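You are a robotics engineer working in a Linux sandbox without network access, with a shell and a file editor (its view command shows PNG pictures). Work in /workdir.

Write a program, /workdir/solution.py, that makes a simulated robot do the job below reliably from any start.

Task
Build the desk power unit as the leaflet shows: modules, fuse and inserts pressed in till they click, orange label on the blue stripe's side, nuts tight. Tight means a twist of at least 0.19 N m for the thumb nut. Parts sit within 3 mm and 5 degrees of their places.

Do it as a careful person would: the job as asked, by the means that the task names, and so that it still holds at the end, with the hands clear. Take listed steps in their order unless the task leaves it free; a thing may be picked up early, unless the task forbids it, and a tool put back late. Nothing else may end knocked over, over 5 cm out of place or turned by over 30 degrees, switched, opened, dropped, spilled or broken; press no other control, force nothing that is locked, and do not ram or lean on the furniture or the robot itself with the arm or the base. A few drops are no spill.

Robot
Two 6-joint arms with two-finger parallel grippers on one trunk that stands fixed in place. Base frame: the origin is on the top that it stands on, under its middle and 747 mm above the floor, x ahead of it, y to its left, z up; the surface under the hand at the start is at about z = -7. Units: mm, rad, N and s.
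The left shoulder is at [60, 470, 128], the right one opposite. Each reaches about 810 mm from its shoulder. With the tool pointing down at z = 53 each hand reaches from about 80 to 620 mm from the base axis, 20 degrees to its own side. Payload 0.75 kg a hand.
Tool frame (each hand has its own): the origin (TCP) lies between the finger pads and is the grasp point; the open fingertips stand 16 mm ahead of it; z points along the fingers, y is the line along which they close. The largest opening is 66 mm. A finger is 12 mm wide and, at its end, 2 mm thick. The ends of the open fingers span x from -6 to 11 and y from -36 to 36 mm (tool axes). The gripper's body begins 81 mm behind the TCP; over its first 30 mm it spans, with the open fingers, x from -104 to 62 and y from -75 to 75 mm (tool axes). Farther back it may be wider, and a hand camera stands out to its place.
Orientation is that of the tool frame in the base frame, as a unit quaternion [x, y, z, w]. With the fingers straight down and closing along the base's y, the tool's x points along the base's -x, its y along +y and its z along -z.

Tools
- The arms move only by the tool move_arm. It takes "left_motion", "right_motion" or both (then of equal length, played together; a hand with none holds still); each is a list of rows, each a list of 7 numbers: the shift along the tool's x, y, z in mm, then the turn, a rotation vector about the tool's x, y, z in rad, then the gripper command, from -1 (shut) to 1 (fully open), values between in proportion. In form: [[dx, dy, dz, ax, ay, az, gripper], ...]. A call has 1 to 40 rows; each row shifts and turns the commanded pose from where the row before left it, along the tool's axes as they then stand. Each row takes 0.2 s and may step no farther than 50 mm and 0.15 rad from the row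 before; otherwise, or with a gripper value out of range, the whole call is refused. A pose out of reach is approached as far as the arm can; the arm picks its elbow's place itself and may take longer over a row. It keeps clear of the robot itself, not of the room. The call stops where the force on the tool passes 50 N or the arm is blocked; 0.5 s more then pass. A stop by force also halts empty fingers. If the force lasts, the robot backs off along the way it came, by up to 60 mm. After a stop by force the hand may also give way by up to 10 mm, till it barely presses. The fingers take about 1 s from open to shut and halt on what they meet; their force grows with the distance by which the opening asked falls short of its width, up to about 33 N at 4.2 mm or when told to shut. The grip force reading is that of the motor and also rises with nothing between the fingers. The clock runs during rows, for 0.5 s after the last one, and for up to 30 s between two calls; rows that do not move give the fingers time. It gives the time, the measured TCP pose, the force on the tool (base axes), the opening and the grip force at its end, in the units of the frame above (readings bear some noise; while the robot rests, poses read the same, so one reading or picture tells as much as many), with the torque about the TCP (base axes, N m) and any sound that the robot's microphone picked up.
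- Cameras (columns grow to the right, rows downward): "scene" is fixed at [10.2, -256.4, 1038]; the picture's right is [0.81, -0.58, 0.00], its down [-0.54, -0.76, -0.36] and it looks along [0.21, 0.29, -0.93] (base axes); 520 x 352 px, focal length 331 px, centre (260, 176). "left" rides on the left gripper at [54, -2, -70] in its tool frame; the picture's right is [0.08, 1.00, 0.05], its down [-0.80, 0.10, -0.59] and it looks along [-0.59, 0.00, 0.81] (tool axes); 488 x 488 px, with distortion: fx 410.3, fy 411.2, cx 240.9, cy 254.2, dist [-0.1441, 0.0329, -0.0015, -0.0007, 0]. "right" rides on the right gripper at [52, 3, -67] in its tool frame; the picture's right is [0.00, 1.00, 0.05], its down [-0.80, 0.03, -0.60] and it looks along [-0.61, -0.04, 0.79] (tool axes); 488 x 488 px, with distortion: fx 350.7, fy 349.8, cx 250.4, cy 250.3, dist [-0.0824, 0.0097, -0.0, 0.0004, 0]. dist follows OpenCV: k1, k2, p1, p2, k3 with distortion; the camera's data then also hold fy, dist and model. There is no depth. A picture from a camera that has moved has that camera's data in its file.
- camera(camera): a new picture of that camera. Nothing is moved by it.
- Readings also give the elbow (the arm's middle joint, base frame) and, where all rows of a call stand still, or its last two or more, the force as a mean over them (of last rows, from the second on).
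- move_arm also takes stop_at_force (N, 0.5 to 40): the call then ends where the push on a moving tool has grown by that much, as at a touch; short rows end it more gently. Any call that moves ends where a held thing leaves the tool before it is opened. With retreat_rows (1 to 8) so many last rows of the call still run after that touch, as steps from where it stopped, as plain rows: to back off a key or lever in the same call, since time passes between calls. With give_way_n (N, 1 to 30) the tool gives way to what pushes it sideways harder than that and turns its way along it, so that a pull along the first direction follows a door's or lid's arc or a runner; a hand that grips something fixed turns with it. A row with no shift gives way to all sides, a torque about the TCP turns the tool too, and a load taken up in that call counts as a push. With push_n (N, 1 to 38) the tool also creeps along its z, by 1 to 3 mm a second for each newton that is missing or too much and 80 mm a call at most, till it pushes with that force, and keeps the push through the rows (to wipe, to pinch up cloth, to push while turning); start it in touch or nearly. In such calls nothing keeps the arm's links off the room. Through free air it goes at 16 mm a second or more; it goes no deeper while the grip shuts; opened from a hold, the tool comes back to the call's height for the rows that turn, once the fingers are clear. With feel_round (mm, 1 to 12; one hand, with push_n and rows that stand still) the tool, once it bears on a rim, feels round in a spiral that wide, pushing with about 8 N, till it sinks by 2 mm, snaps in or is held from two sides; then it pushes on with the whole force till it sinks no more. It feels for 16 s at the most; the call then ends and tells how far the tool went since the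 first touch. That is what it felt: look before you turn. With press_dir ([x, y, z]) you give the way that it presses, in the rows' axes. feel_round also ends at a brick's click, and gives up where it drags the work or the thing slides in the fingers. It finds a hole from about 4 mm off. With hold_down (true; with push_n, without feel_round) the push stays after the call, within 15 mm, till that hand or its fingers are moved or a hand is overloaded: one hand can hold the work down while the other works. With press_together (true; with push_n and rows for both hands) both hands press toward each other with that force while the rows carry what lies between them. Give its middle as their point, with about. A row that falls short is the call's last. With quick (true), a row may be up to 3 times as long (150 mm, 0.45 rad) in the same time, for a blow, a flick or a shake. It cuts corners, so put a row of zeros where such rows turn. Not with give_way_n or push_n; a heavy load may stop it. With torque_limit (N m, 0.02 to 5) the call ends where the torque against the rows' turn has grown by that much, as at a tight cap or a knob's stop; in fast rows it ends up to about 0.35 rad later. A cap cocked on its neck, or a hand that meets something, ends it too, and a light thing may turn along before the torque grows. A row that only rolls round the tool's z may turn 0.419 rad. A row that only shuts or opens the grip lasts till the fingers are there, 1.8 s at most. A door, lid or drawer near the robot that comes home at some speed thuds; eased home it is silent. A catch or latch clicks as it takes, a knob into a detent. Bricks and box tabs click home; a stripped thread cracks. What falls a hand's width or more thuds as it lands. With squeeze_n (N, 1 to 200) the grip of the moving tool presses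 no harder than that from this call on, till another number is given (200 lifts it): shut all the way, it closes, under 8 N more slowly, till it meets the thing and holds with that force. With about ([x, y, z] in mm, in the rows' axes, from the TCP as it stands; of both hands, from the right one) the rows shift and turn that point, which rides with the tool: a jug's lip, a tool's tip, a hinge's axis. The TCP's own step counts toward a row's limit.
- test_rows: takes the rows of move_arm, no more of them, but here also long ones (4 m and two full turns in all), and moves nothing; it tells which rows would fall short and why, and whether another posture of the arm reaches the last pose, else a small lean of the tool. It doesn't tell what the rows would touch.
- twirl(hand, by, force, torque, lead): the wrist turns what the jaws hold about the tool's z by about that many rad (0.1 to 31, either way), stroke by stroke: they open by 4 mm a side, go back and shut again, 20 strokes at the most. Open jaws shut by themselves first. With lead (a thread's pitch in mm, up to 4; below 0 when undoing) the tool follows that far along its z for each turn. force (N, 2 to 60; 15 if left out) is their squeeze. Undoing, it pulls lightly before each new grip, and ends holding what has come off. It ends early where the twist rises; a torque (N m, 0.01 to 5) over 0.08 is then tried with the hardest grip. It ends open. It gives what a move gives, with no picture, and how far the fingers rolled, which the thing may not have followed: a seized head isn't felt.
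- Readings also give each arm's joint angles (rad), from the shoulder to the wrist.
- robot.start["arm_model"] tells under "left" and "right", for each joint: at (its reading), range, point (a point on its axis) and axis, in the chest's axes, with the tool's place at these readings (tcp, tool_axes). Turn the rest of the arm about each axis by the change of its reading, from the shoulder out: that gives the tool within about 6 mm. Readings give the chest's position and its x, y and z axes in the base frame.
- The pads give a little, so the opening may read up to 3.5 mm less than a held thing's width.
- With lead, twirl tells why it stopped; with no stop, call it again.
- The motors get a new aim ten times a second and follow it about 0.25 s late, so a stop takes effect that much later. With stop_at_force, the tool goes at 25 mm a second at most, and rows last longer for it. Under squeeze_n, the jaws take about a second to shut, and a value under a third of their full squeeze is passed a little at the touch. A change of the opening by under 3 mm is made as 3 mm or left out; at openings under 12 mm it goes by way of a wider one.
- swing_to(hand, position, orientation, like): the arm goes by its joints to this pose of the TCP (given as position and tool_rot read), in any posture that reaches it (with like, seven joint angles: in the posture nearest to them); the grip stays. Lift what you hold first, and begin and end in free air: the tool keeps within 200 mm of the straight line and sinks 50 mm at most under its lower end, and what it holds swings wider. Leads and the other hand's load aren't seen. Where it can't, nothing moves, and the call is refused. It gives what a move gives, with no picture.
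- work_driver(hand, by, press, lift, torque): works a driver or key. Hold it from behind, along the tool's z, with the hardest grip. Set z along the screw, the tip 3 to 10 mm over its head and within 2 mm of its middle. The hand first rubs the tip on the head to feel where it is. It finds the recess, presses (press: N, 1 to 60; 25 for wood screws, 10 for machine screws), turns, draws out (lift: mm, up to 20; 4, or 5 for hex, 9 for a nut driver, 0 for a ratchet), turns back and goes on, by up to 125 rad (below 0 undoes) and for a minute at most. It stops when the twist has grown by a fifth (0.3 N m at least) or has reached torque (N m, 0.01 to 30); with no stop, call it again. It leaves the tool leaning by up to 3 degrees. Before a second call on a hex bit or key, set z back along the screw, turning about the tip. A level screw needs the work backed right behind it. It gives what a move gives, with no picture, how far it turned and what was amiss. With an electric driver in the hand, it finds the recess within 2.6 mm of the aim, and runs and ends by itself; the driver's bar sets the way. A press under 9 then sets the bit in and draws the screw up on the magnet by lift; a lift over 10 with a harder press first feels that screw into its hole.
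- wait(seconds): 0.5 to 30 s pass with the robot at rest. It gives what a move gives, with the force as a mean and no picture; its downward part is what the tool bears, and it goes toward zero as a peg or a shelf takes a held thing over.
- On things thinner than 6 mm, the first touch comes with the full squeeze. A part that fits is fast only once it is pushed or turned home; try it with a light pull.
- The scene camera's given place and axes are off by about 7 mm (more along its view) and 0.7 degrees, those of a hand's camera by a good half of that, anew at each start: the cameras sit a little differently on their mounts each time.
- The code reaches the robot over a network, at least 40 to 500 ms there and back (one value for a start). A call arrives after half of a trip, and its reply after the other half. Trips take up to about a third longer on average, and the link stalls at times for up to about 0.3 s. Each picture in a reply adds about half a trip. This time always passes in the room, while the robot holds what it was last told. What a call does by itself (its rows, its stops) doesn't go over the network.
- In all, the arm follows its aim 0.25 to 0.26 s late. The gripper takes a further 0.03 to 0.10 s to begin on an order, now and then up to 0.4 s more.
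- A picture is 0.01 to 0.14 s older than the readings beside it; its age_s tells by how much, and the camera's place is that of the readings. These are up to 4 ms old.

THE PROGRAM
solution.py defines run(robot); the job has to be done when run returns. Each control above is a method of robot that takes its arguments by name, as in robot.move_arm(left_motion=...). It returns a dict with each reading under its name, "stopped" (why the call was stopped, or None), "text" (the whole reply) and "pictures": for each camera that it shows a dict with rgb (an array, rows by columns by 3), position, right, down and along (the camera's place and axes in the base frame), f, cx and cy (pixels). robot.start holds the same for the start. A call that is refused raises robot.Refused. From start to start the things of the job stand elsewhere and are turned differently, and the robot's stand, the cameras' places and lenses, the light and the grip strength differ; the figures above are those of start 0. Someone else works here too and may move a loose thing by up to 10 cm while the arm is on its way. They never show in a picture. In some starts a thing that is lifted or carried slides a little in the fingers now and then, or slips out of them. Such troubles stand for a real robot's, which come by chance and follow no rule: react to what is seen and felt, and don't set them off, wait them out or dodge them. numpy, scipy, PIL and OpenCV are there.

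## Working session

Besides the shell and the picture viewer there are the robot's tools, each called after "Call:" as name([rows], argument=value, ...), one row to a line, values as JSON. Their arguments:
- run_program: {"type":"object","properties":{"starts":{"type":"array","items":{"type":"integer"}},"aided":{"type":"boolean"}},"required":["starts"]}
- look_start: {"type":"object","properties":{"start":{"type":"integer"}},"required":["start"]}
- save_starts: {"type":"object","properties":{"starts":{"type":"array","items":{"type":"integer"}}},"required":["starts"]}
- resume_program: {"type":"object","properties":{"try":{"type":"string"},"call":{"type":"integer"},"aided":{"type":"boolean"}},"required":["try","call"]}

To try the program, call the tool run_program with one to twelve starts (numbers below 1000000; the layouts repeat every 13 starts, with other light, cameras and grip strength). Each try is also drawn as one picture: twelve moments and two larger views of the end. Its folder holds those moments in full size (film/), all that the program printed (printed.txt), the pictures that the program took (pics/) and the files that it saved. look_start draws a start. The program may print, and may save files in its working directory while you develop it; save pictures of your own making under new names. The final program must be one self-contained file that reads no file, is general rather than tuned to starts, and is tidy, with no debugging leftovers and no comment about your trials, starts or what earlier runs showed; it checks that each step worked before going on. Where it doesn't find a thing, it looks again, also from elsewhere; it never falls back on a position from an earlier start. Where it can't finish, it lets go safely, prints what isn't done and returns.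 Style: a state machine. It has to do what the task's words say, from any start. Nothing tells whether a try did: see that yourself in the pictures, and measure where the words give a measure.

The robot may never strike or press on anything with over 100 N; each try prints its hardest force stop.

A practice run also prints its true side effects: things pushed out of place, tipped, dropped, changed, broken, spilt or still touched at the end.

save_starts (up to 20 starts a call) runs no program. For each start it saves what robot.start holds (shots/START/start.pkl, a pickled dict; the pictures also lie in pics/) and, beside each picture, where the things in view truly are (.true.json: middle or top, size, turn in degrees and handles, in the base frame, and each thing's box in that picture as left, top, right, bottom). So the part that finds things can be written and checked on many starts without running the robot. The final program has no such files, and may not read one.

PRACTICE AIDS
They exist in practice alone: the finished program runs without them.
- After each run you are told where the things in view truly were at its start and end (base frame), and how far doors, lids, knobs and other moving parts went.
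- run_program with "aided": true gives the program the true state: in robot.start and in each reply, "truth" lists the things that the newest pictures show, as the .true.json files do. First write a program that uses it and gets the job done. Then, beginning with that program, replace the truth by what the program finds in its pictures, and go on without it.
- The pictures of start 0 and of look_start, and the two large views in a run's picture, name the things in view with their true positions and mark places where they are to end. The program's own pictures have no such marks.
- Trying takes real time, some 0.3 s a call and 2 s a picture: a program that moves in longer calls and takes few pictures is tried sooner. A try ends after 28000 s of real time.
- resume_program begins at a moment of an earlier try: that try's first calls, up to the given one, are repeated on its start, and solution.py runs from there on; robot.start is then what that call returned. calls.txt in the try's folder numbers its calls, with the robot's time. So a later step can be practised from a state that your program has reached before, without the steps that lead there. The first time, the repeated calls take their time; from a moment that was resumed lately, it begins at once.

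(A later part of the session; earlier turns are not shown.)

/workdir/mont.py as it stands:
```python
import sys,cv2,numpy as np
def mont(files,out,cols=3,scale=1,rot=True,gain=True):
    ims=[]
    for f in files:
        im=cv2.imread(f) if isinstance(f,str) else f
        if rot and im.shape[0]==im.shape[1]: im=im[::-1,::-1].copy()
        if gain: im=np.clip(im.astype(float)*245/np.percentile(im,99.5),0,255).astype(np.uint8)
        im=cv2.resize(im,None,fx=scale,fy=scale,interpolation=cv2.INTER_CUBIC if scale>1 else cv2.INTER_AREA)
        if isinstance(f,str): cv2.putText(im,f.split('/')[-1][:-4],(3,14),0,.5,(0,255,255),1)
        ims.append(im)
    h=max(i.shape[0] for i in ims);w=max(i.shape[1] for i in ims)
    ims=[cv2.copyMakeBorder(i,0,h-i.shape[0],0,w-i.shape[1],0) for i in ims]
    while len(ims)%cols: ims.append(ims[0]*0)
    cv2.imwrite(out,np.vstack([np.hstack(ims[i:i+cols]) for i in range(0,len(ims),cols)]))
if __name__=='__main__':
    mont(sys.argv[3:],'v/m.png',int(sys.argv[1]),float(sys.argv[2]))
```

```bash
cd /workdir && cat src/i_*.py
```

```text
# --------------------------------------------------------------------------------------
# The job: the leaflet's steps, and the state machine that works through them.
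# --------------------------------------------------------------------------------------


class Step:
    """A part's way into the trough: it meets its seat at the height mouth over its home and is let go at the height
    loose. A part that clicks is then pressed home with the fingertips, these being press_gap apart."""

    def __init__(self, kind, home, mouth, loose, press_gap=None):
        self.kind, self.home, self.mouth, self.loose, self.press_gap = kind, shift(*home), mouth, loose, press_gap


def bay(number):
    return (number - 2.5) * PITCH


MODULES = SWITCH, FUSE_MODULE, SOCKET, SOCKET, DATA, CHARGER
STEPS = ([Step(kind, (bay(number), 0, RIM - PLATE_FOOT), 29.0, 1.0, 34) for number, kind in enumerate(MODULES)]
         + [Step(INSERT, (bay(4) + x, 3.19, 32.4), 16.9, 4.0, 9) for x in (-10.68, 10.68)]
         + [Step(CARRIER, (bay(1), 0, 31.4), 17.9, 4.0, 7), Step(FRAME, (0, 0, RIM), STUD_TOP - RIM, 0.0)]
         + [Step(NUT, (x, 0, RIM + FRAME_TOP), 13.5, 6.8) for x in (-STUD_X, STUD_X)])

# Where each hand stands to survey its side of the bench: ahead, aside, and turned inward by so many degrees.
LOOKOUTS = ((200, 0, -90), (440, 180, -60), (260, 420, 0), (200, 480, 0), (320, 420, 30), (440, 420, 60),
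            (440, 240, 90), (200, 120, 90), (440, 180, 180), (320, 420, 150))
MOST_SETBACKS = 8
STROKE_END = 2.9
TWIST_WANTED, TWIST_ENOUGH = 0.38, 0.26


class Job:
    """Each state is a method that does its part of the work, checks it, and gives the next state."""

    def __init__(self, robot):
        self.robot, self.belief = robot, Belief()
        self.arms = [Arm(robot, self.belief, name) for name in ("left", "right")]
        self.bench = Bench(self.belief, self.arms)
        self.trough, self.steps = self.bench.trough, list(STEPS)
        self.part = self.leg = self.seat = self.origin = self.last_seen = None
        self.shunned, self.setbacks, self.plans, self.fastenings, self.fast = [], 0, 0, 0, False

    def run(self, state):
        while state:
            note("state", self, state)
            try:
                state = state()
            except (Trouble, self.robot.Refused) as trouble:
                print(f"Setback: {trouble}.")
                note("say", "TROUBLE", trouble)
                self.setbacks += 1
                state = self.recover if self.setbacks <= MOST_SETBACKS + 3 else None
        for step in self.steps:
            print(f"Not done: the {step.kind.name} is not built in.")

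    @property
    def step(self):
        return self.steps[0]

    # ---- States ----

    def survey(self):
        """Looks over the whole bench and finds all that is on it."""
        pictures = [self.look_from(arm, pose) for arm, pose in self.lookouts()]
        scene = self.scene()
        bench = self.bench
        bench.search([thing for thing in bench.missing if thing.kind.length > 200], [scene], witnesses=pictures)
        bench.search(bench.missing, pictures)
        bench.search(bench.missing, pictures, any_lean=True)
        bench.carve_clutter(pictures + [scene])
        if self.trough.base is None:
            raise Trouble("the trough is nowhere to be seen")
        return self.choose

    def choose(self):
        """Takes up the next step, with the part for it that lies nearest."""
        if not self.steps:
            return self.finish
        self.last_seen = place(self.in_trough(self.step.home))
        self.part = min((thing for thing in self.bench.things if thing.kind is self.step.kind),
                        key=lambda thing: np.inf if thing.base is None else norm(place(thing.pose) - self.last_seen))
        self.shunned, self.setbacks, self.plans = [], 0, 0
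        self.belief.loosen([Belief.TABLE, Belief.SIZE], [1.5, 0.004])
        for arm in self.arms:
            self.belief.loosen(arm.slots[:6], JOINT_ERROR / 8)
        return self.plan

    def hunt(self):
        """Looks for the part round where it was seen last, and then farther and farther off."""
        views = sorted(self.lookouts(), key=lambda view: norm((apply(view[1], (-110, 0, 0)) - self.last_seen)[:2]))
        for some in (views[:2], views[2:5], views[5:11], views[11:]):
            pictures = [self.look_from(*view) for view in sorted(some, key=lambda view: view[0].name)]
            self.bench.search([self.part], pictures, any_lean=True)
            if self.part.base is not None:
                return self.plan
        self.setbacks += MOST_SETBACKS // 2
        raise Trouble(f"the {self.part.kind.name} is nowhere to be seen")

    def plan(self):
        """Picks the hand and the grasp, and where that hand is to take the part."""
        if self.part.base is None:
            return self.hunt
        self.plans += 1
        seats = [self.step.home @ turn(Z * spin) for spin in np.arange(0, 2 * np.pi - 0.01, self.step.kind.period)]
        self.leg = Leg(self.arms, self.bench, self.part, [self.in_trough(seat) for seat in seats], self.shunned)
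        note("leg", self)
        if self.leg.cost >= NO_WAY or self.plans > 4 * MOST_SETBACKS:
            self.lose_part()
            raise Trouble(f"there is no way to fetch the {self.part.kind.name}")
        self.seat = None if self.leg.stop else seats[self.leg.seat]
        return self.inspect

    def inspect(self):
        """Sees from above whether the part still lies as the plan has it."""
        part, hold, arm = self.part, self.leg.hold, self.leg.hold.arm
        planned, self.last_seen = part.pose, place(part.pose)
        tool = planned @ hold.grasp
        pitch, cloud = np.arcsin(tool[2, 0]), around(tool, self.bench.cloud())
        inward = unit((arm.shoulder - place(tool)) * (1, 1, 0))
        views = []
        for share, pull, rise in itertools.product((1, 0.6, 0.3, 0), (0, 15, -15, 30), (50, 30)):
            view = shift(*inward * pull + Z * rise) @ tool @ turn(Y * -pitch * share) @ shift(20, 0, -40)
            cost = hand_cost(view, hold.opening, cloud + Z * 20) + 40 * max(0, 0.12 - arm.slack(view))
            views.append((cost + (abs(pull) - rise) / 50 - share / 2, view))
        arm.set_gap(hold.opening)
        self.shunned.append(tool)
        self.go(arm, min(views, key=lambda view: view[0])[1])
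        self.shunned.pop()
        self.bench.search([part], [arm.snap()], any_lean=True)
        return self.pick if self.lies_as(planned) else self.plan

    def pick(self):
        """Grips the part and lifts it a little."""
        part, hold, arm = self.part, self.leg.hold, self.leg.hold.arm
        planned = part.pose
        self.shunned.append(planned @ hold.grasp)
        self.glide(arm, shift(z=6) @ planned @ hold.grasp @ shift(z=-18))
        fit = part.recognise(arm.snap(), self.bench.things)
        if not (fit and fit.good and self.lies_as(planned)):
            self.shunned.pop()
            arm.glide(shift(z=30) @ arm.pose)
            return self.plan
        arm.settle(part.pose @ hold.grasp @ shift(z=-20), within=2.5, tries=2)
        self.glide(arm, part.pose @ hold.grasp, pace=5)
        arm.settle(part.pose @ hold.grasp, within=0.8, tries=2)
        arm.set_gap(0, squeeze_n=200)
        note("say", "gap", arm.gap, hold.width, unnudge(inv(part.pose @ hold.grasp) @ arm.pose))
        if not hold.width - (4 if hold.square else 9) < arm.gap < hold.width + 3:
            raise Trouble(f"the fingers did not close on the {part.kind.name} as they should")
        self.origin = place(part.base)[:2], yaw_of(part.base), part.lean, part.spin
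        part.ride(arm, hold.grasp)
        arm.load = part
        self.glide(arm, shift(z=22) @ arm.pose, pace=10)
        if not part.track(arm.snap(), self.bench.things) and self.seat is not None:
            raise Trouble(f"the {part.kind.name} sits badly in the fingers")
        self.shunned.pop()
        return self.relay if self.seat is None else self.bring

    def relay(self):
        """Sets the part down where it can be gripped anew."""
        self.set_down(self.leg.hold.arm, *self.leg.stop)
        return self.plan

    def bring(self):
        """Carries the part to just over its seat."""
        arm, mouth = self.leg.hold.arm, self.step.mouth
        self.go(arm, self.aim(mouth + 30))
        if not self.trough.track(arm.snap(), self.bench.things):
            self.find_trough()
            self.go(arm, self.aim(mouth + 30))
        if self.step.kind is FRAME:
            helper = self.other(arm)
            end = np.sign(apply(inv(self.trough.pose), helper.shoulder)[0])
            lookout = shift(end * STUD_X, 0, STUD_TOP + 85) @ turn(Z * np.pi * (end < 0)) @ turn(Y * 30 * DEG)
            helper.set_gap(FULL_GAP)
            self.go(helper, self.in_trough(lookout) @ DOWN, alone=False)
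        self.glide(arm, self.aim(mouth + 12), pace=8)
        return self.enter

    def enter(self):
        """Lines the part up by sight, lowers it into its seat, feeling for that if need be, and lets go."""
        arm, step, long = self.leg.hold.arm, self.step, self.step.kind is FRAME
        hover = step.mouth + (5 if long else 3)
        for one in self.arms:
            one.clicked = False
        for _ in range(5):
            self.watch()
            self.glide(arm, self.aim(hover), pace=2)
            for _ in range(2):
                self.watch()
                arm.settle(self.aim(hover), place(inv(arm.pose) @ self.part.pose), within=0.7 if long else 0.45,
                           radius=max(35, step.kind.length / 2))
            arm.glide(shift(z=step.mouth - 6 - self.height()) @ arm.pose, pace=1.2)
            if long:
                self.watch()
            note("height", self, "down")
            if self.height() > step.mouth - 2.5:
                arm.play([arm.reading] * 3, push_n=5, feel_round=3, press_dir=(-arm.pose[2, :3]).tolist())
                self.watch()
                note("height", self, "felt")
            for _ in range(2):
                if step.loose + 2 < self.height() < step.mouth - 2.5:
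                    arm.glide(self.aim(step.loose), pace=3)
                    self.watch()
                    note("height", self, "in")
            if self.height() < step.loose + 0.35 * (step.mouth - step.loose):
                self.part.sit(self.trough, sized(self.seat @ shift(z=self.height()), self.belief.size))
                self.let_go(arm)
                self.fastenings, self.fast = 0, long
                return self.check
            arm.glide(shift(z=step.mouth + 8 - self.height()) @ arm.pose, pace=3)
        raise Trouble(f"the {step.kind.name} does not go into its seat")

    def check(self):
        """Looks whether the part is in its seat, and whether it is home and fast there."""
        part, step = self.part, self.step
        arm, spot = self.best_hand(step.home @ shift(z=step.kind.top), FULL_GAP)
        arm.set_gap(max(arm.gap, 45))
        for distance in (25, 50):
            self.go(arm, self.touching(spot) @ shift(z=-distance))
            picture = arm.snap()
            part.sit(self.trough, sized(self.seat @ shift(z=self.height() / 2), self.belief.size))
            if self.trough.track(picture, self.bench.things) and part.track(picture, self.bench.things):
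                break
        else:
            self.lose_part()
            raise Trouble(f"the {step.kind.name} does not show in its seat")
        note("height", self, "check")
        self.fast |= bool(step.press_gap) and any(arm.clicked for arm in self.arms)
        if self.fast and self.height() < 2:
            self.bench.things.remove(part)
            self.trough.shape = self.trough.shape.joined(part.shape, place(step.home))
            self.steps.pop(0)
            return self.choose
        self.fastenings += 1
        if self.fastenings % 4 == 0:
            raise Trouble(f"the {step.kind.name} does not go home")
        return self.tighten if step.kind is NUT else self.press

    def press(self):
        """Presses the part down with the fingertips, harder and harder, till it clicks."""
        step = self.step
        gap = (step.press_gap or 49) * self.belief.size
        arm, spot = self.best_hand(step.home @ shift(z=min(step.kind.top, PLATE_TOP)), gap)
        arm.set_gap(gap)
        above = shift(z=max(self.height(), 0) + 5) @ self.touching(spot)
        self.go(arm, shift(z=8) @ above)
        self.trough.track(arm.snap(), self.bench.things)
        above = shift(z=max(self.height(), 0) + 5) @ self.touching(spot)
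        self.glide(arm, above, pace=4)
        arm.settle(above, TIP, within=0.8)
        arm.glide(self.touching(spot), pace=2, rest=3)
        heard, strain = self.fast, 0
        for force in (10, 8, 8, 7, 6, 6, 5, 5) if step.press_gap else (8,):
            if arm.force[2] > 41 or arm.reply["stopped"] or heard and arm.force[2] > 15:
                break
            heard = arm.clicked
            strain += arm.push_down(min(force, 44 - arm.force[2], 4 if heard else force))
            note("say", "  push", arm.force, arm.clicked, arm.reply["stopped"])
        if not arm.reply["stopped"]:
            arm.follow([arm.joints - strain], pace=10)
        arm.glide(shift(z=20) @ arm.pose, pace=10)
        return self.check

    def tighten(self):
        """Runs the nut down and twists it tight, while the other hand holds the unit down at its far end."""
        far_end = shift(-self.step.home[0, 3], 0, RIM + FRAME_TOP)
        arm = min(self.arms, key=lambda arm: norm(place(self.part.pose) - arm.shoulder)
                  - norm(place(self.in_trough(far_end)) - arm.shoulder))
        self.go(arm, shift(z=60) @ self.on_nut(arm, -STROKE_END, PAD))
        helper = self.hold_down(self.other(arm), far_end)
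        peaks = []
        for _ in range(14):
            self.grip_nut(arm, -STROKE_END, PAD * (0.4, 1, 1), squeeze=18)
            if not arm.roll_to(STROKE_END, pace=0.3, torque_limit=0.11):
                peaks.append(self.twist_nut(arm))
                self.fast = peaks[-1] > TWIST_WANTED or sum(peak > TWIST_ENOUGH for peak in peaks) > 1
                if self.fast:
                    break
        self.let_go(arm)
        helper.glide(shift(z=60) @ helper.pose, pace=10)
        return self.check

    def recover(self):
        """Frees the hands after a setback, and goes on from what the pictures then show."""
        for arm in self.arms:
            if arm.load and arm.gap < 3:
                arm.load = None
                self.lose_part()
            if arm.load:
                arm.glide(shift(z=35) @ arm.pose, pace=6)
                self.set_down(arm, *self.origin)
            elif arm.pose[2, 3] < 120:
                self.let_go(arm)
        if self.setbacks > MOST_SETBACKS:
            return self.finish
        if not self.part:
            return self.survey
        self.find_trough()
        return self.check if self.part.holder else self.plan

    def finish(self):
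        for arm in self.arms:
            self.go(arm, arm.park, alone=False)
            arm.set_gap(FULL_GAP)

    # ---- Moving ----

    def other(self, arm):
        return self.arms[arm is self.arms[0]]

    def go(self, arm, pose, alone=True):
        """Takes a hand to a pose by a clear way; unless told otherwise, the other hand gets out of the way first."""
        other = self.other(arm)
        if alone and norm(place(other.pose) - place(other.park)) > 60:
            self.go(other, other.park, alone=False)
        hand = apply(other.pose, lattice((-104, -20, 62), (-70, 0, 70), (-200, -140, -85)).reshape(-1, 3))
        for path in route(arm, pose, np.vstack([self.bench.cloud(arm.load), hand])):
            if not arm.follow(path):
                raise Trouble(f"the {arm.name} arm was stopped: {arm.reply['stopped']}")
        if norm(place(arm.pose) - place(pose)) > 12:
            self.glide(arm, pose)

    def glide(self, arm, pose, pace=20):
        if not arm.glide(pose, pace) or norm(place(arm.pose) - place(pose)) > 15:
            raise Trouble(f"the {arm.name} hand did not get where it was sent")

    def let_go(self, arm):
        arm.load = None
        if arm.grip == -1:
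            arm.set_gap(max(arm.gap + 13, 20), squeeze_n=200)
        arm.glide(shift(z=12) @ arm.pose @ shift(z=-25), pace=10)

    def set_down(self, arm, spot, yaw, lean, spin):
        part = arm.load
        rest = upright((*spot, self.belief.table), yaw) @ sized(part.kind.face(lean, spin), self.belief.size)
        self.go(arm, shift(z=22) @ rest @ inv(part.pose) @ arm.pose)
        part.track(arm.snap(), self.bench.things)
        arm.glide(shift(z=-1.5) @ rest @ inv(part.pose) @ arm.pose, pace=4)
        part.rest(spot, yaw, lean, spin)
        self.let_go(arm)

    def best_hand(self, spot, gap, arms=None):
        """The arm that can best set its fingertips on this spot of the unit, and the spot turned to suit it."""
        def cost(arm, turned):
            tool = self.touching(turned)
            return pose_cost(arm, tool, gap, cloud) + abs(arm.inverse(tool) - arm.joints).sum() / 12

        cloud = self.bench.cloud(self.trough, self.part)
        spots = [spot @ turn(Z * spin) @ turn(Y * pitch * DEG) for spin in (0, np.pi) for pitch in (0, -10, 10, -20, 20)]
        return min(itertools.product(arms or self.arms, spots), key=lambda choice: cost(*choice))

    def hold_down(self, arm, spot):
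        """Sets the fingertips down on the frame, to both sides of a stud."""
        gap = 41 * self.belief.size
        _, spot = self.best_hand(spot, gap, [arm])
        arm.set_gap(gap)
        self.go(arm, shift(z=45) @ self.touching(spot), alone=False)
        for height, pace in ((22, 10), (0, 3)):
            self.trough.track(arm.snap(), self.bench.things)
            self.glide(arm, shift(z=height) @ self.touching(spot), pace)
        arm.push_down(8)
        return arm

    def on_nut(self, arm, roll, point):
        """The upright pose in which this point of the tool is in the nut's head and the wrist is rolled so far."""
        head = shift(*apply(self.part.pose, Z * (NUT.head + 0.5) * self.belief.size)) @ DOWN
        return head @ turn(Z * (roll - arm.side * (arm.inverse(head) + arm.angles - arm.joints)[5])) @ shift(*-point)

    def grip_nut(self, arm, roll, point, squeeze):
        """Takes a new grip on the nut; gives the twist that the wrist shows when it turns freely."""
        arm.set_gap(38 * self.belief.size)
        arm.roll_to(roll - 0.05)
        arm.roll(0.05)
        idle = arm.twist
        self.part.sit(self.trough, sized(self.seat @ shift(z=self.height()), self.belief.size))
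        for _ in range(4):
            picture = arm.snap()
            if not (self.trough.track(picture, self.bench.things) and self.part.track(picture, self.bench.things)):
                raise Trouble("the thumb nut does not show on its stud")
            goal = self.on_nut(arm, roll, point)
            above = arm.pose[2, 3] - goal[2, 3]
            if above < 4:
                break
            self.glide(arm, shift(z=18 * (above > 25)) @ goal, pace=6)
        arm.settle(goal, point, within=0.8)
        arm.set_gap(0, squeeze_n=squeeze)
        note("height", self, "gripped %.1f" % arm.gap)
        if abs(arm.gap - 24.3 * self.belief.size) > 3:
            raise Trouble("the fingers missed the thumb nut")
        return max(idle, 0)

    def twist_nut(self, arm):
        """Turns the nut on slowly with the hardest grip; gives the most twist that it bore."""
        idle, peak = self.grip_nut(arm, min(arm.side * arm.angles[5], STROKE_END - 0.8), PAD, squeeze=200), 0
        for _ in range(14):
            arm.roll(0.04, pace=0.03)
            peak = max(peak, arm.twist - idle)
            note("say", "  twist %.2f %.2f" % (arm.twist, idle), arm.gap)
            if peak > TWIST_WANTED:
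                break
        return peak

    # ---- Seeing ----

    def lookouts(self):
        return [(arm, upright((ahead, -arm.side * aside, 240), arm.side * turned * DEG) @ DOWN)
                for arm in self.arms for ahead, aside, turned in LOOKOUTS]

    def look_from(self, arm, pose):
        self.go(arm, pose)
        arm.set_gap(FULL_GAP)
        return arm.snap(keep=True)

    def scene(self):
        for arm in sorted(self.arms, key=lambda arm: -norm(place(arm.pose) - place(arm.park)))[:1]:
            self.go(arm, arm.park)
        return overview(self.robot, self.belief)

    def find_trough(self):
        self.bench.search([self.trough], [self.scene()])
        if self.trough.base is None:
            self.bench.search([self.trough], [self.look_from(arm, pose) for arm, pose in self.lookouts()
                                              if not arm.load and abs(pose[1, 3]) < 150])
        if self.trough.base is None:
            raise Trouble("the trough is nowhere to be seen")

    def watch(self):
        """Sees where the held part and the trough now are, with each hand that is near them."""
        for arm in self.arms if self.step.kind is FRAME else [self.part.holder]:
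            picture = arm.snap()
            for thing in (self.part, self.trough):
                if not thing.track(picture, self.bench.things):
                    raise Trouble(f"the {thing.kind.name} does not show where it should")

    def lose_part(self):
        self.last_seen = place(self.part.pose)
        self.part.base = self.part.holder = None

    def lies_as(self, planned):
        if self.part.base is None:
            return False
        change = unnudge(inv(planned) @ self.part.pose)
        return norm(change[:3]) < 20 and norm(change[3:]) < 14 * DEG

    def in_trough(self, local):
        return self.trough.pose @ sized(local, self.belief.size)

    def touching(self, spot):
        """The tool's pose with its fingertips on a spot of the unit."""
        return self.in_trough(spot) @ DOWN @ shift(*-TIP)

    def aim(self, height):
        """The tool's pose that holds the part so high over its home."""
        return self.in_trough(self.seat @ shift(z=height)) @ inv(self.part.pose) @ self.part.holder.pose

    def height(self):
        """How high the part is over its home; for the frame, its higher end."""
        ends = np.outer((-1, 1), X) * STUD_X * self.belief.size * (self.step.kind is FRAME)
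        return apply(inv(self.in_trough(self.seat)) @ self.part.pose, ends)[:, 2].max() / self.belief.size


def run(robot):
    job = Job(robot)
    job.run(job.survey)
```

```bash
cd /workdir && cat build.py hooks.py dev.py s.py ed.py tr.py
```

```text
# build.py final | dev [RUN/stateN_x.pkl]
import glob,sys,re
s='\n\n'.join(open(f).read() for f in sorted(glob.glob('/workdir/src/*.py')))
if sys.argv[1]=='final': s=''.join(l for l in s.splitlines(True) if not l.strip().startswith('note('))
else: s+='''

import sys; sys.path.insert(0,'/workdir')
import hooks
note=hooks.note
def run(robot): hooks.main(globals(),robot,%r)
'''%(sys.argv[2] if len(sys.argv)>2 else None)
open('/workdir/solution.py','w').write(s)
# dev: logging, pictures and checkpoints for the built program
import sys,time,pickle,io,os,copyreg,numpy as np,cv2
from ex import Log
np.set_printoptions(precision=1,suppress=True,linewidth=200);cv2.setNumThreads(1)
G=None;F=None;R=None;LAST=[None,[]];STATE=[''];T0=time.process_time()
def say(*a,**k): print(*a,file=F,**k)
def six(P): return G['unnudge'](P)*[1,1,1,57.3,57.3,57.3]
def draw(pic,items,k=2):
    im=cv2.resize(np.clip(pic.rgb*245/np.percentile(pic.rgb[::4,::4],99.5),0,255).astype(np.uint8)[:,:,::-1],None,fx=k,fy=k,interpolation=cv2.INTER_CUBIC)
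    for i,f in enumerate(items):
        for u in pic.project(G['apply'](f.view,f.trace.points)): cv2.circle(im,tuple((((u+.5)*k-.5)*16).astype(int)),16,[(0,255,0),(255,0,255)][i%2],-1,cv2.LINE_AA,4)
    cv2.imwrite('f%04d.jpg'%R.count,im,[1,80])
def fit(o,pic,f,extra=''):
    if LAST[0] is not pic: LAST[:]=pic,[]
    if f: LAST[1].append(f)
    draw(pic,LAST[1]);say('   #%d'%R.count,o.kind.name[:9],f and 'q%.2f c%.2f x%.1f n%d'%(f.quality,f.colouring,np.linalg.norm(f.x),f.count),extra,'' if f and f.good else 'BAD')
def votes(v): return {k:round(float(x),1) for k,x in v.items()} if len(v)>1 else ''
def note(tag,*a):
    if tag=='say': say(*a)
    elif tag=='state':
        j,s=a;STATE[0]=s.__name__;say('== %s %s call %d t%.0f cpu%.0f'%(s.__name__,j.steps[0].kind.name if j.steps else '',R.count,max(x.reply['time'] for x in j.arms),time.process_time()-T0))
        if s.__name__ in('choose','plan','bring','enter','tighten','recover','hunt','check'): save(j,s.__name__)
    elif tag=='fit': fit(*a)
    elif tag=='recognise':
        a[0].last_fit=a[1:]
        if STATE[0]=='pick': fit(*a,votes(a[0].votes))
    elif tag=='identify':
        o,out,pics=a;out=sorted(out,key=lambda x:-x[0])
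        say('   id',o.kind.name,*['%.2f'%w+('' if v['base'] is None else '@%d,%d y%d l%d %s'%(*v['base'][:2,3],G['yaw_of'](v['base'])*57.3,v['lean'],votes(v['votes']) if i==0 else '')) for i,(w,_,_,v) in enumerate(out[:3])],sep=' | ')
        if STATE[0]!='survey':
            v=[x[3] for x in out if 'last_fit' in x[3]];fit(o,*v[0]['last_fit']) if v else draw(pics[0],[])
    elif tag=='leg':
        j=a[0];l=j.leg;t=j.part.pose@l.hold.grasp;say('  leg',l.hold.arm.name,'pitch %.0f cost %.1f'%(np.arcsin(t[2,0])*57.3,l.cost),t[:3,3],'sq' if l.hold.square else '',l.seat,l.stop or '')
    elif tag=='height':
        j=a[0];say(' ',a[1],'h%.1f'%j.height(),six(G['inv'](j.in_trough(j.seat))@j.part.pose),[x.name for x in j.arms if x.clicked] or '')
class P(pickle.Pickler):
    def persistent_id(s,o):
        if o is R: return('robot',)
        if isinstance(o,G['Kind']): return('kind',o.name)
        if isinstance(o,G['Step']): return('step',G['STEPS'].index(o))
        if isinstance(o,(G['Picture'],G['Fit'])): return('none',)
        if isinstance(o,type) and G.get(o.__name__) is o and o.__module__==G['__name__']: return('class',o.__name__)
class U(pickle.Unpickler):
    def persistent_load(s,p):
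        return {'robot':lambda:R,'none':lambda:None,'class':lambda:G[p[1]],'step':lambda:G['STEPS'][p[1]],'kind':lambda:[k for k in G.values() if isinstance(k,G['Kind']) and k.name==p[1]][0]}[p[0]]()
def save(j,state):
    if j.leg: vars(j.leg).update(holds=None,grasps=None,cloud=None,stop_costs=None,stops=None,seat_costs=None)
    P(open('state%d_%s.pkl'%(R.count,state),'wb')).dump(j)
class Loud(Log):
    def put(s,n,k,r):
        Log.put(s,n,k,r)
        if r.get('stopped') or r.get('heard') or 'short' in r.get('text',''): say('   !',s.count+1,r.get('stopped') or '',r.get('heard') or '',[l for l in r['text'].splitlines() if 'short' in l] or '')
def main(g,robot,resume=None):
    global G,F,R
    G=g;F=open('out.txt','w',buffering=1);R=Loud(robot)
    try:
        if resume:
            n,state=os.path.basename(resume)[5:-4].split('_');R.count=int(n);j=U(open('/workdir/runs/'+resume,'rb')).load()
            for a in j.arms: a.read(robot.start)
        else: j=G['Job'](R);state='survey'
        j.run(getattr(j,state));say('END left',len(j.steps),'cpu %.0f'%(time.process_time()-T0))
    except Exception:
        import traceback;say(traceback.format_exc());raise
# dev: load the src modules into one namespace
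import glob as _g,sys as _s
_s.path.insert(0,'/workdir')
for _f in sorted(_g.glob('/workdir/src/*.py')): exec(compile(open(_f).read(),_f,'exec'),globals())
def note(*a): pass
from ex import load
from mont import mont
import util,pickle,time
np.set_printoptions(precision=2,suppress=True,linewidth=170)
def draw(pic,items,k=2,crop=None,im=None):
    g=np.clip(pic.rgb*245/np.percentile(pic.rgb,99.5),0,255).astype(np.uint8)[:,:,::-1]
    im=cv2.resize(g,None,fx=k,fy=k,interpolation=cv2.INTER_CUBIC);P=[]
    for i,(sh,view) in enumerate(items):
        t=Trace(pic,sh,view,spacing=4);P.append(t.pixels)
        for u in t.pixels: cv2.circle(im,tuple((((u+.5)*k-.5)*16).astype(int)),14,[(0,255,0),(255,0,255),(0,255,255),(255,255,0)][i%4],-1,cv2.LINE_AA,4)
    if crop and len(P[0]):
        c=np.clip((P[0].mean(0)*k).astype(int),crop*k//2,np.array(im.shape[1::-1])-crop*k//2).astype(int);r=int(crop*k//2)
        im=im[c[1]-r:c[1]+r,c[0]-r:c[0]+r]
    return im
def tool(r,h):
    T=np.eye(4);T[:3,:3]=Rotation.from_quat(r[h+'_tool_rot']).as_matrix();T[:3,3]=r[h+'_position'];return T
def dimfit(make,d,dsig,obs,rounds=4,reach=4):
    """obs: list of [pic, viewfn(x), x, priorfn]; joint fit of dims d and per-picture x"""
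    d=np.array(d,float);d0=d.copy();dsig=np.array(dsig,float)
    for it in range(rounds):
        sh=make(d);shs=[make(d+e) for e in np.eye(len(d))*1e-3]
        H=np.diag(1/dsig**2);g=(d0-d)/dsig**2;Q=[]
        blur=max(.8,reach/2*.6**it)
        for o in obs:
            pic,vf,x,pr=o[:4]
            v=vf(x);t=Trace(pic,sh,v,spacing=4).search(int(max(3,blur*2.5)));eye=place(inv(v))
            if len(t.points)<5: continue
            def mv(s):
                e=s.edges_from(eye)[t.index];P=e[:,:3]+(e[:,3:6]-e[:,:3])*t.part[:,None]
                return ((pic.project(apply(v,P))-t.pixels)*t.across).sum(1)
            Jd=np.stack([mv(s)/1e-3 for s in shs],1)
            m,Jx=jacobian(lambda y:t.moved(vf(y)),x);p,Jp=jacobian(pr,x)
            r,w=t.pull(m,blur)
            A=Jx.T@(w[:,None]*Jx)+Jp.T@Jp;B=Jx.T@(w[:,None]*Jd);a=Jx.T@(w*r)-Jp.T@p
            H+=Jd.T@(w[:,None]*Jd)-B.T@np.linalg.solve(A,B);g+=Jd.T@(w*r)-B.T@np.linalg.solve(A,a)
            Q.append((o,A,B,a,t.support(v).mean()))
        s=np.linalg.solve(H,g);d+=s
        for o,A,B,a,_ in Q: o[2]=o[2]+np.linalg.solve(A,a-B@s)
    print('dims',d,'\n  +-',np.sqrt(np.diag(inv(H))),'q %.2f'%np.mean([q[-1] for q in Q]))
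    return d
def plot(series,w=500,h=330,title=''):
    im=np.full((h,w,3),255,np.uint8);A=np.vstack([np.c_[x,y] for x,y in series]);lo,hi=A.min(0),A.max(0);hi=np.maximum(hi,lo+1e-6)
    f=lambda P:np.c_[35+(P[:,0]-lo[0])/(hi[0]-lo[0])*(w-45),h-20-(P[:,1]-lo[1])/(hi[1]-lo[1])*(h-35)].astype(np.int32)
    for t in np.linspace(0,1,5):
        v=lo+(hi-lo)*t;u=f(v[None])[0];cv2.line(im,(35,u[1]),(w,u[1]),(220,)*3);cv2.putText(im,'%.2f'%v[1],(0,u[1]),0,.35,0);cv2.putText(im,'%.1f'%v[0],(u[0]-15,h-5),0,.35,0)
    for i,(x,y) in enumerate(series):
        c=[(200,0,0),(0,0,220),(0,150,0),(200,0,200),(0,140,200),(0,0,0)][i%6];P=f(np.c_[x,y]);cv2.polylines(im,[P],False,c,1,cv2.LINE_AA)
        for u in P: cv2.circle(im,tuple(u),2,c,-1)
    cv2.putText(im,title,(40,12),0,.45,0);return im
KIND={k.name:k for k in list(globals().values()) if isinstance(k,Kind)}
def tpose(t):
    T=upright(t['centre'],t['yaw']*DEG)
    if t['name']=='socket trough': T=T@shift(4.5)
    if t['tilt']>60: T=T@turn(Y*t['tilt']*DEG*(-1 if t['name'][0]=='n' else 1))
    return T@shift(z=-t['size'][2]/2)
def trest(t):
    k=KIND[t['name']];c=np.array(t['centre']);yaw=t['yaw']*DEG;lean=min(k.leans,key=lambda l:abs(l-t['tilt']))
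    if k is TROUGH: c=apply(upright(c,yaw),(4.5,0,0))
    if k is CARRIER: yaw+=np.pi
    if k in(HOLDER,LEAFLET): yaw-=np.pi/2
    return c,yaw,k.face(lean)
class Replay:
    def __init__(s,d,first=False): s.L=load(d,first);s.start=s.L[0][2]
    def camera(s,camera): return s.now
    def truth(s):
        out=[]
        for n,k,r in s.L:
            for t in r.get('truth',[]):
                if not any(o['name']==t['name'] and np.allclose(o['centre'],t['centre'],atol=6) for o in out): out.append(t)
        return out
    def pictures(s,B,arms):
        for n,k,r in s.L:
            if n=='note': s.note=k
            elif n=='camera':
                s.now=r;yield overview(s,B) if k['camera']=='scene' else arms[k['camera']].snap(True)
            else:
                for a in arms.values():
                    if a.name+'_motion' in k or k.get('hand')==a.name: a.read(r)
def survey(n):
    R=Replay(_g.glob('/workdir/runs/'+('023_start%d'%n if isinstance(n,int) else n))[0],not isinstance(n,int));B=Belief();A={h:Arm(R,B,h) for h in('left','right')}
    return B,A,list(R.pictures(B,A)),R.truth()
import hooks,os,functools
class Tape:
    "Tape(run).at(call) -> job (last checkpoint, tracked up to the call), picture"
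    def __init__(s,run):
        s.d=_g.glob('/workdir/runs/%s'%run)[0];s.L=[];f=open(s.d+'/log.pkl','rb')
        while True:
            try: s.L.append(pickle.load(f))
            except Exception: break
        s.states=sorted((int(os.path.basename(p)[5:].split('_')[0]),os.path.getmtime(p),p) for p in _g.glob(s.d+'/state*.pkl'));s.start=s.L[0][2]
        w=open(s.d+'/out.txt').readline().split();s.L=[('x',{},{})]*int(w[w.index('call')+1])+s.L
    def camera(s,camera):
        p=s.now['pictures'][camera];return {'pictures':{camera:{**p,'rgb':cv2.imdecode(p['rgb'],1)}}}
    def cams(s,a,b): return [i for i in range(a,min(b+1,len(s.L))) if s.L[i][0]=='camera']
    def truth(s,call,name): return [t for t in s.L[call][2].get('truth',[]) if t['name']==name]
    def at(s,call,track=True):
        n,_,p=[x for x in s.states if x[0]<call][-1];hooks.G=globals();hooks.R=s;j=hooks.U(open(p,'rb')).load()
        for t in j.bench.things:
            if t is not j.trough: t.shape=t.kind.shape
        for i in range(n+1,call+1):
            nm,k,r=s.L[i];s.now=r
            for a in j.arms:
                if a.name+'_motion' in k: a.read(r)
                if k.get('camera')==a.name:
                    pic=a.snap()
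                    if track and j.trough.share_in(pic)>.05: j.trough.track(pic,j.bench.things)
            if k.get('camera')=='scene': pic=overview(s,j.belief)
        return j,pic
# s.py RUNPREFIX : one line per step
import sys,glob,re
for d in sorted(glob.glob('/workdir/runs/%s*'%sys.argv[1])):
    print('#####',d.split('/')[-1]);cur='';qs=[]
    def flush():
        global cur,qs
        if cur and (len(sys.argv)>2 or re.search(r'BAD|HUN|!!|\[| d.* d|PRE.*PRE|TIG.*TIG|REL.*REL',cur) or qs and min(qs)<.45): print(cur,'q%.2f'%min(qs) if qs else '')
        cur='';qs=[]
    for l in open(d+'/out.txt'):
        w=l.split()
        if not w: continue
        if w[0]=='==':
            if w[1] in('choose','finish') and w[2]!='call': flush();cur='%s@%s %s'%(w[2][:4]+w[3][:1],w[-3],w[-2])
            elif w[1] in('hunt','relay','tighten','press','survey'): cur+=' '+w[1][:3].upper()
        elif w[0]=='leg': cur+=' %s%s/%s'%(w[1][0],w[3],w[5])
        elif w[0][0]=='#':
            m=re.search(r' q([\d.]+)',l)
            if 'BAD' in l: cur+=' BAD'+w[0]+w[1][:3]
            elif m: qs.append(float(m[1]))
        elif w[0] in('down','felt','in','check'): cur+=' %s%.0f'%(w[0][0],float(w[1][1:]))
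        elif w[0]=='!': cur+=' snap' if 'snap' in w else '' if 'it sank' in l or 'torque' in l else ' [%s]'%re.sub(r'stopped in row|\(.*?\)|; the comm.*',"",l.strip())[2:70]
        elif w[0]=='TROUBLE': cur+='\n    !!'+l[8:].strip()
        elif w[0] in('END','Traceback') or 'Error' in w[0]: flush();print(l.strip()[:200])
    flush()
def sub(f,a,b,n=1):
    f=f if '.' in f else __import__('glob').glob('/workdir/src/%s_*.py'%f)[0]
    s=open(f).read();assert a in s,(f,a);open(f,'w').write(s.replace(a,b,n))
def between(f,a,z,b):
    "replace from a up to (not including) z; z None = to the end"
    f=f if '.' in f else __import__('glob').glob('/workdir/src/%s_*.py'%f)[0]
    s=open(f).read();i=s.index(a);j=s.index(z,i+1) if z else len(s);open(f,'w').write(s[:i]+b+s[j:])
# tr.py RUN name from to [v]: truth of a thing near the trough + calls
import sys,glob,pickle,numpy as np
f=open(glob.glob('/workdir/runs/%s*'%sys.argv[1])[0]+'/log.pkl','rb');a,b=map(int,sys.argv[3:5]);i=-1
R=lambda v,n=1:' '.join('%g'%round(float(x),n) for x in v)
while i<b:
    try:n,k,r=pickle.load(f)
    except EOFError: break
    if n=='note': continue
    i+=1
    if i<a: continue
    if n=='camera': print(i,'  cam',[(R(t['centre']),t['yaw'],t['tilt']) for t in r.get('truth',[]) if t['name'].startswith(sys.argv[2])])
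    elif len(sys.argv)>5:
        h='left' if 'left_motion' in k or k.get('hand')=='left' else 'right';m=np.array(k.get(h+'_motion',[[0]*7]))
        print(i,h[0],len(m),R(m.sum(0)[:3]),'r%.2f g%.1f'%(m[:,5].sum(),m[-1,6]),*[x for x in k if 'motion' not in x],'|',R(r[h+'_position']),'| F',R(r[h+'_contact_force'],0),'T',r[h+'_ft_torque'][2],'gap',r[h+'_finger_gap'],(r['stopped'] or '')[28:70],r.get('heard') or '')
```

```bash
cd /workdir && python s.py 026_start44; awk '/== choose thumb nut/{n++} n>=2' runs/026_start44/out.txt | head -70
```

```text
##### 026_start44
thumn@702 t1361 r0/5.0 REL l0/2.0 d13 BAD#743thu
    !!the thumb nut does not show where it should l0/2.0 d13 f0 BAD#777thu BAD#779thu
    !!the thumb nut does not show in its seat HUN r-0/5.0 BAD#790thu HUN BAD#795thu BAD#835thu
    !!the thumb nut is nowhere to be seen HUN BAD#862thu l1/14.9 HUN r-0/5.0 BAD#875thu HUN r16/14.2
    !!the right hand did not get where it was sent r-31/16.5 HUN r-0/12.1 HUN r-0/5.0 HUN r-1/12.3 HUN r-0/5.0 BAD#952thu HUN r-16/13.5 BAD#960thu HUN r0/5.0 r-0/27.6 HUN l-1/25.9 HUN l1/13.0 HUN r0/5.0 HUN r1/28.3 r-15/13.0 BAD#1057thu HUN l-1/24.5 r1/26.6 l16/13.5 HUN l17/13.7 HUN r-0/5.0 BAD#1089thu HUN l0/23.5 r15/14.3 HUN r-46/27.2 r14/13.3 r15/30.0
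    !!the right hand did not get where it was sent q0.36
END left 1 cpu 379
== choose thumb nut call 702 t1361 cpu104
== plan thumb nut call 702 t1361 cpu104
  leg right pitch 0 cost 5.0 [ 193.6 -221.7   13.7] sq None (array([175., -30.]), np.float64(0.5235987755982988), 0, 0)
== inspect thumb nut call 702 t1361 cpu107
   id | thumb nut | 1.14@192,-229 y0 l0  | 1.12@194,-224 y0 l0  | 0.75
   #705 thumb nut q0.62 c1.00 x0.6 n43  
== pick thumb nut call 705 t1370 cpu108
   #707 thumb nut q0.70 c0.96 x0.3 n53  
gap 24.4 24.965176349474746 [-1.4 -0.3  1.5 -0.  -0.   0. ]
   #713 thumb nut q0.63 c0.76 x0.7 n59  
== relay thumb nut call 713 t1382 cpu108
   #715 thumb nut q0.73 c0.93 x0.3 n59  
== plan thumb nut call 718 t1392 cpu108
  leg left pitch 0 cost 2.0 [176.5 -27.4  13.6] sq 3 
== inspect thumb nut call 718 t1392 cpu108
   id | thumb nut | 1.31@175,-30 y30 l0  | 1.27@173,-27 y10 l0  | 0.75
   #722 thumb nut q0.77 c1.00 x0.4 n44  
== pick thumb nut call 722 t1402 cpu109
   #724 thumb nut q0.78 c1.00 x0.5 n59  
gap 24.6 24.96346318165595 [-0.3 -0.3  1.   0.   0.  -0. ]
   #729 thumb nut q0.62 c0.79 x0.4 n59  
== bring thumb nut call 729 t1415 cpu109
   #731 socket tr q0.63 c1.00 x1.2 n468  
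== enter thumb nut call 732 t1425 cpu110
   #733 thumb nut q0.83 c0.83 x0.4 n59  
   #733 socket tr q0.71 c1.00 x3.5 n412  
   #735 thumb nut q0.79 c0.85 x0.2 n59  
   #735 socket tr q0.73 c1.00 x1.8 n374  
   #736 thumb nut q0.79 c0.86 x0.1 n59  
   #736 socket tr q0.73 c1.00 x1.5 n375  
  down h12.9 [-1.4  2.1 13.   0.2  1.  -0. ] 
   ! 742 stopped in row 2 (left hand): it sank and bears again, or is held from two sides; the commanded pose is now the measured one  
   #743 thumb nut q0.32 c0.67 x0.9 n53  BAD
TROUBLE the thumb nut does not show where it should
== recover thumb nut call 743 t1451 cpu111
   #746 thumb nut q0.70 c1.00 x3.4 n54  
   id | socket trough | 1.12@355,0 y91 l0 {0: 69.1, 180: 57.6} | 0.75
   #751 socket tr q0.79 c0.87 x1.6 n239  
== plan thumb nut call 751 t1473 cpu112
  leg left pitch 0 cost 2.0 [176.5 -27.4  14. ] sq 3 
== inspect thumb nut call 751 t1473 cpu112
   id | thumb nut | 1.27@175,-30 y30 l0  | 1.25@174,-31 y10 l0  | 0.75
   #754 thumb nut q0.74 c1.00 x0.4 n44  
== pick thumb nut call 754 t1480 cpu113
   #756 thumb nut q0.75 c0.98 x0.4 n55  
gap 23.8 25.00545102038567 [-0.3  0.7  1.5  0.   0.  -0. ]
   #762 thumb nut q0.63 c0.79 x0.4 n59  
== bring thumb nut call 762 t1494 cpu113
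   #764 socket tr q0.72 c1.00 x2.1 n494  
== enter thumb nut call 765 t1504 cpu113
   #766 thumb nut q0.83 c0.84 x0.3 n59  
   #766 socket tr q0.74 c1.00 x1.4 n420  
   #768 thumb nut q0.80 c0.83 x0.1 n59  
   #768 socket tr q0.68 c1.00 x1.1 n350  
   #769 thumb nut q0.80 c0.84 x0.1 n59  
   #769 socket tr q0.68 c1.00 x0.5 n350  
  down h12.8 [-2.5  2.3 12.9  0.9  0.5 -0. ] 
   ! 771 stopped in row 2 (left hand): it sank and bears again, or is held from two sides; the commanded pose is now the measured one  
   #772 thumb nut q0.84 c0.88 x1.1 n58  
   #772 socket tr q0.78 c1.00 x1.0 n236  
  felt h0.2 [-18.4   3.    0.2   0.6   0.1  -1.1] 
== check thumb nut call 774 t1532 cpu115
   #777 socket tr q0.72 c0.96 x1.6 n756  
   #777 thumb nut q0.16 c0.51 x1.2 n36  BAD
   #779 socket tr q0.73 c0.96 x1.2 n778  
   #779 thumb nut q0.15 c0.51 x0.3 n35  BAD
TROUBLE the thumb nut does not show in its seat
== recover thumb nut call 779 t1539 cpu116
   id | socket trough | 1.14@355,0 y91 l0 {0: 78.3, 180: 64.3} | 1.13@345,0 y89 l0  | 1.11@345,-45 y89 l0 
   #781 socket tr q0.73 c0.87 x1.1 n237  
```

```bash
cd /workdir && python tr.py 026_start44 thumb 730 744 v; python tr.py 026_start44 thumb 763 775 v; cd runs/026_start44; python ../../mont.py 3 0.5 f0733.jpg f0736.jpg f0743.jpg f0766.jpg f0769.jpg f0772.jpg; ls v 2>/dev/null
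```

```text
730 l 31 -7 134.4 -71.9 r3.71 g-1.0 | 359.2 144.9 109.8 | F 2 -3 -4 T -0.01 gap 24.6  
731   cam [('350 -162 53', 66.0, 0), ('361 146 98', 15.0, 2)]
732 l 7 1.6 -1.9 29.7 r0.03 g-1.0 | 364 145 94.9 | F 2 -1 3 T 0.06 gap 24.6  
733   cam [('350 -162 53', 66.0, 0), ('366 147 82', 14.0, 1)]
734 l 10 -0.8 1.4 10.1 r-0.00 g-1.0 | 362.9 145.5 83.1 | F -4 6 -0 T -0.03 gap 24.6  
735   cam [('350 -162 53', 66.0, 0), ('365 148 71', 14.0, 1)]
736   cam [('350 -162 53', 66.0, 0), ('365 148 71', 14.0, 1)]
737 l 4 0 0.5 0.3 r0.00 g-1.0 | 362.8 146.2 81.2 | F -4 5 -1 T 0.0 gap 24.6  
738 l 7 -0.1 1.2 -1.6 r-0.00 g-1.0 | 363.3 145.3 82.5 | F -7 7 -1 T 0.01 gap 24.6  
739 l 4 -0.3 0.4 -0.3 r-0.00 g-1.0 | 362.8 144.5 83.1 | F -5 5 1 T 0.02 gap 24.6  
740 l 4 0.5 0 -0.1 r-0.00 g-1.0 | 363 144.3 82.2 | F -4 4 -1 T 0.01 gap 24.6  
741 l 11 -1 -0.9 10.9 r0.00 g-1.0 | 364.6 142.3 79 | F 3 -3 9 T 0.08 gap 24.6  
742 l 2 0 -0 0 r0.00 g-1.0 push_n feel_round press_dir | 353.9 133.2 67.9 | F -1 1 4 T 0.02 gap 24.1 : it sank and bears again, or is held from 
743   cam [('350 -162 53', 66.0, 0), ('356 136 57', 24.0, 25)]
744 l 10 2.5 -0 -41.1 r-0.00 g-1.0 | 353 134.6 97.5 | F 1 -0 -6 T 0.03 gap 24.1  
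763 l 31 -2.7 138.2 -70.8 r3.66 g-1.0 | 364.1 139.8 108.5 | F 2 -4 -3 T -0.01 gap 23.8  
764   cam [('350 -162 53', 66.0, 0), ('365 141 97', 28.0, 1)]
765 l 7 1.3 -6.7 29.8 r0.00 g-1.0 | 365.1 143.9 95.3 | F 1 0 2 T 0.04 gap 23.8  
766   cam [('350 -162 53', 66.0, 0), ('367 146 83', 28.0, 1)]
767 l 11 -2.6 -0.8 13.3 r0.01 g-1.0 | 363.5 145.8 81.7 | F 2 -0 3 T 0.02 gap 23.8  
768   cam [('350 -162 53', 66.0, 0), ('365 148 70', 28.0, 2)]
769   cam [('350 -162 53', 66.0, 0), ('365 148 70', 28.0, 2)]
770 l 11 -0.2 0.4 8.7 r0.00 g-1.0 | 365.7 143.1 78.1 | F 4 -5 13 T 0.03 gap 23.8  
771 l 2 0 0 0 r0.00 g-1.0 push_n feel_round press_dir | 375.3 142.7 65.3 | F -0 -0 4 T -0.03 gap 23.8 : it sank and bears again, or is held from 
772   cam [('350 -162 53', 67.0, 0), ('377 145 54', 27.0, 2)]
773 l 1 0 0 0 r-0.00 g0.1 squeeze_n | 375.3 142.7 65.3 | F 0 0 0 T -0.02 gap 36.8  
774 l 8 1.7 -0.4 -43.2 r-0.00 g0.1 | 374.8 143.2 99 | F 2 -3 -4 T 0.03 gap 36.8  
775 l 1 -0 0 0 r0.00 g0.4 | 374.6 143.4 99 | F 1 -1 -5 T -0.03 gap 44.7  
```

View /workdir/v/m.png

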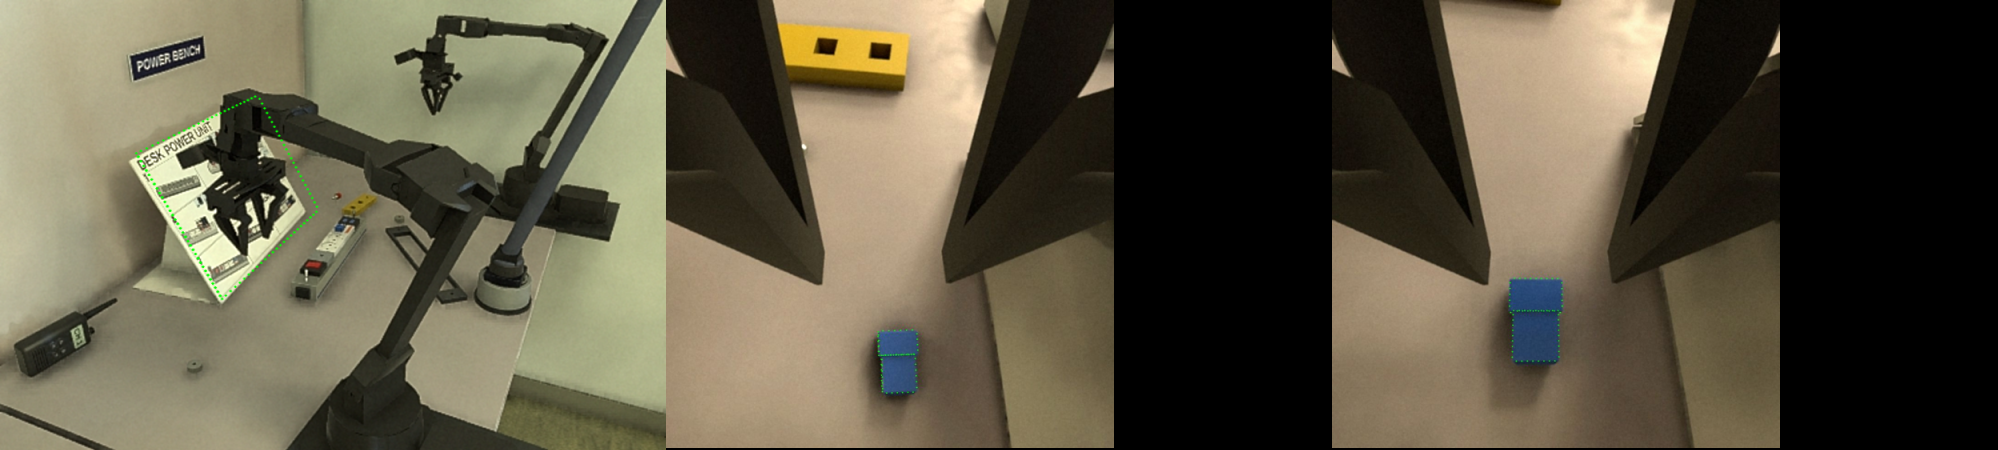

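```bash
cd /workdir && cat mont.py crop.py; d=runs/026_start44; python mont.py 3 0.5 $d/f0733.jpg $d/f0736.jpg $d/f0743.jpg $d/f0766.jpg $d/f0769.jpg $d/f0772.jpg
```

```text
import sys,cv2,numpy as np
def mont(files,out,cols=3,scale=1,rot=True,gain=True):
    ims=[]
    for f in files:
        im=cv2.imread(f) if isinstance(f,str) else f
        if rot and im.shape[0]==im.shape[1]: im=im[::-1,::-1].copy()
        if gain: im=np.clip(im.astype(float)*245/np.percentile(im,99.5),0,255).astype(np.uint8)
        im=cv2.resize(im,None,fx=scale,fy=scale,interpolation=cv2.INTER_CUBIC if scale>1 else cv2.INTER_AREA)
        if isinstance(f,str): cv2.putText(im,f.split('/')[-1][:-4],(3,14),0,.5,(0,255,255),1)
        ims.append(im)
    h=max(i.shape[0] for i in ims);w=max(i.shape[1] for i in ims)
    ims=[cv2.copyMakeBorder(i,0,h-i.shape[0],0,w-i.shape[1],0) for i in ims]
    while len(ims)%cols: ims.append(ims[0]*0)
    cv2.imwrite(out,np.vstack([np.hstack(ims[i:i+cols]) for i in range(0,len(ims),cols)]))
if __name__=='__main__':
    mont(sys.argv[3:],'v/m.png',int(sys.argv[1]),float(sys.argv[2]))
# crop.py COLS SIZE(px of 488) OUT files : centre crops around the finger tips
import sys,cv2
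from mont import mont
ims=[]
for f in sys.argv[4:]:
    im=cv2.imread(f);k=im.shape[0]/488;r=int(int(sys.argv[2])*k/2);u,v=int(248*k),int(215*k)
    im=cv2.resize(im[v-r:v+r,u-r:u+r],(int(sys.argv[3]),)*2,interpolation=cv2.INTER_CUBIC)[::-1,::-1].copy();cv2.putText(im,f.split('/')[-1][:-4],(3,14),0,.5,(0,255,255),1);ims.append(im)
mont(ims,'v/m.png',int(sys.argv[1]),1,rot=False)
```

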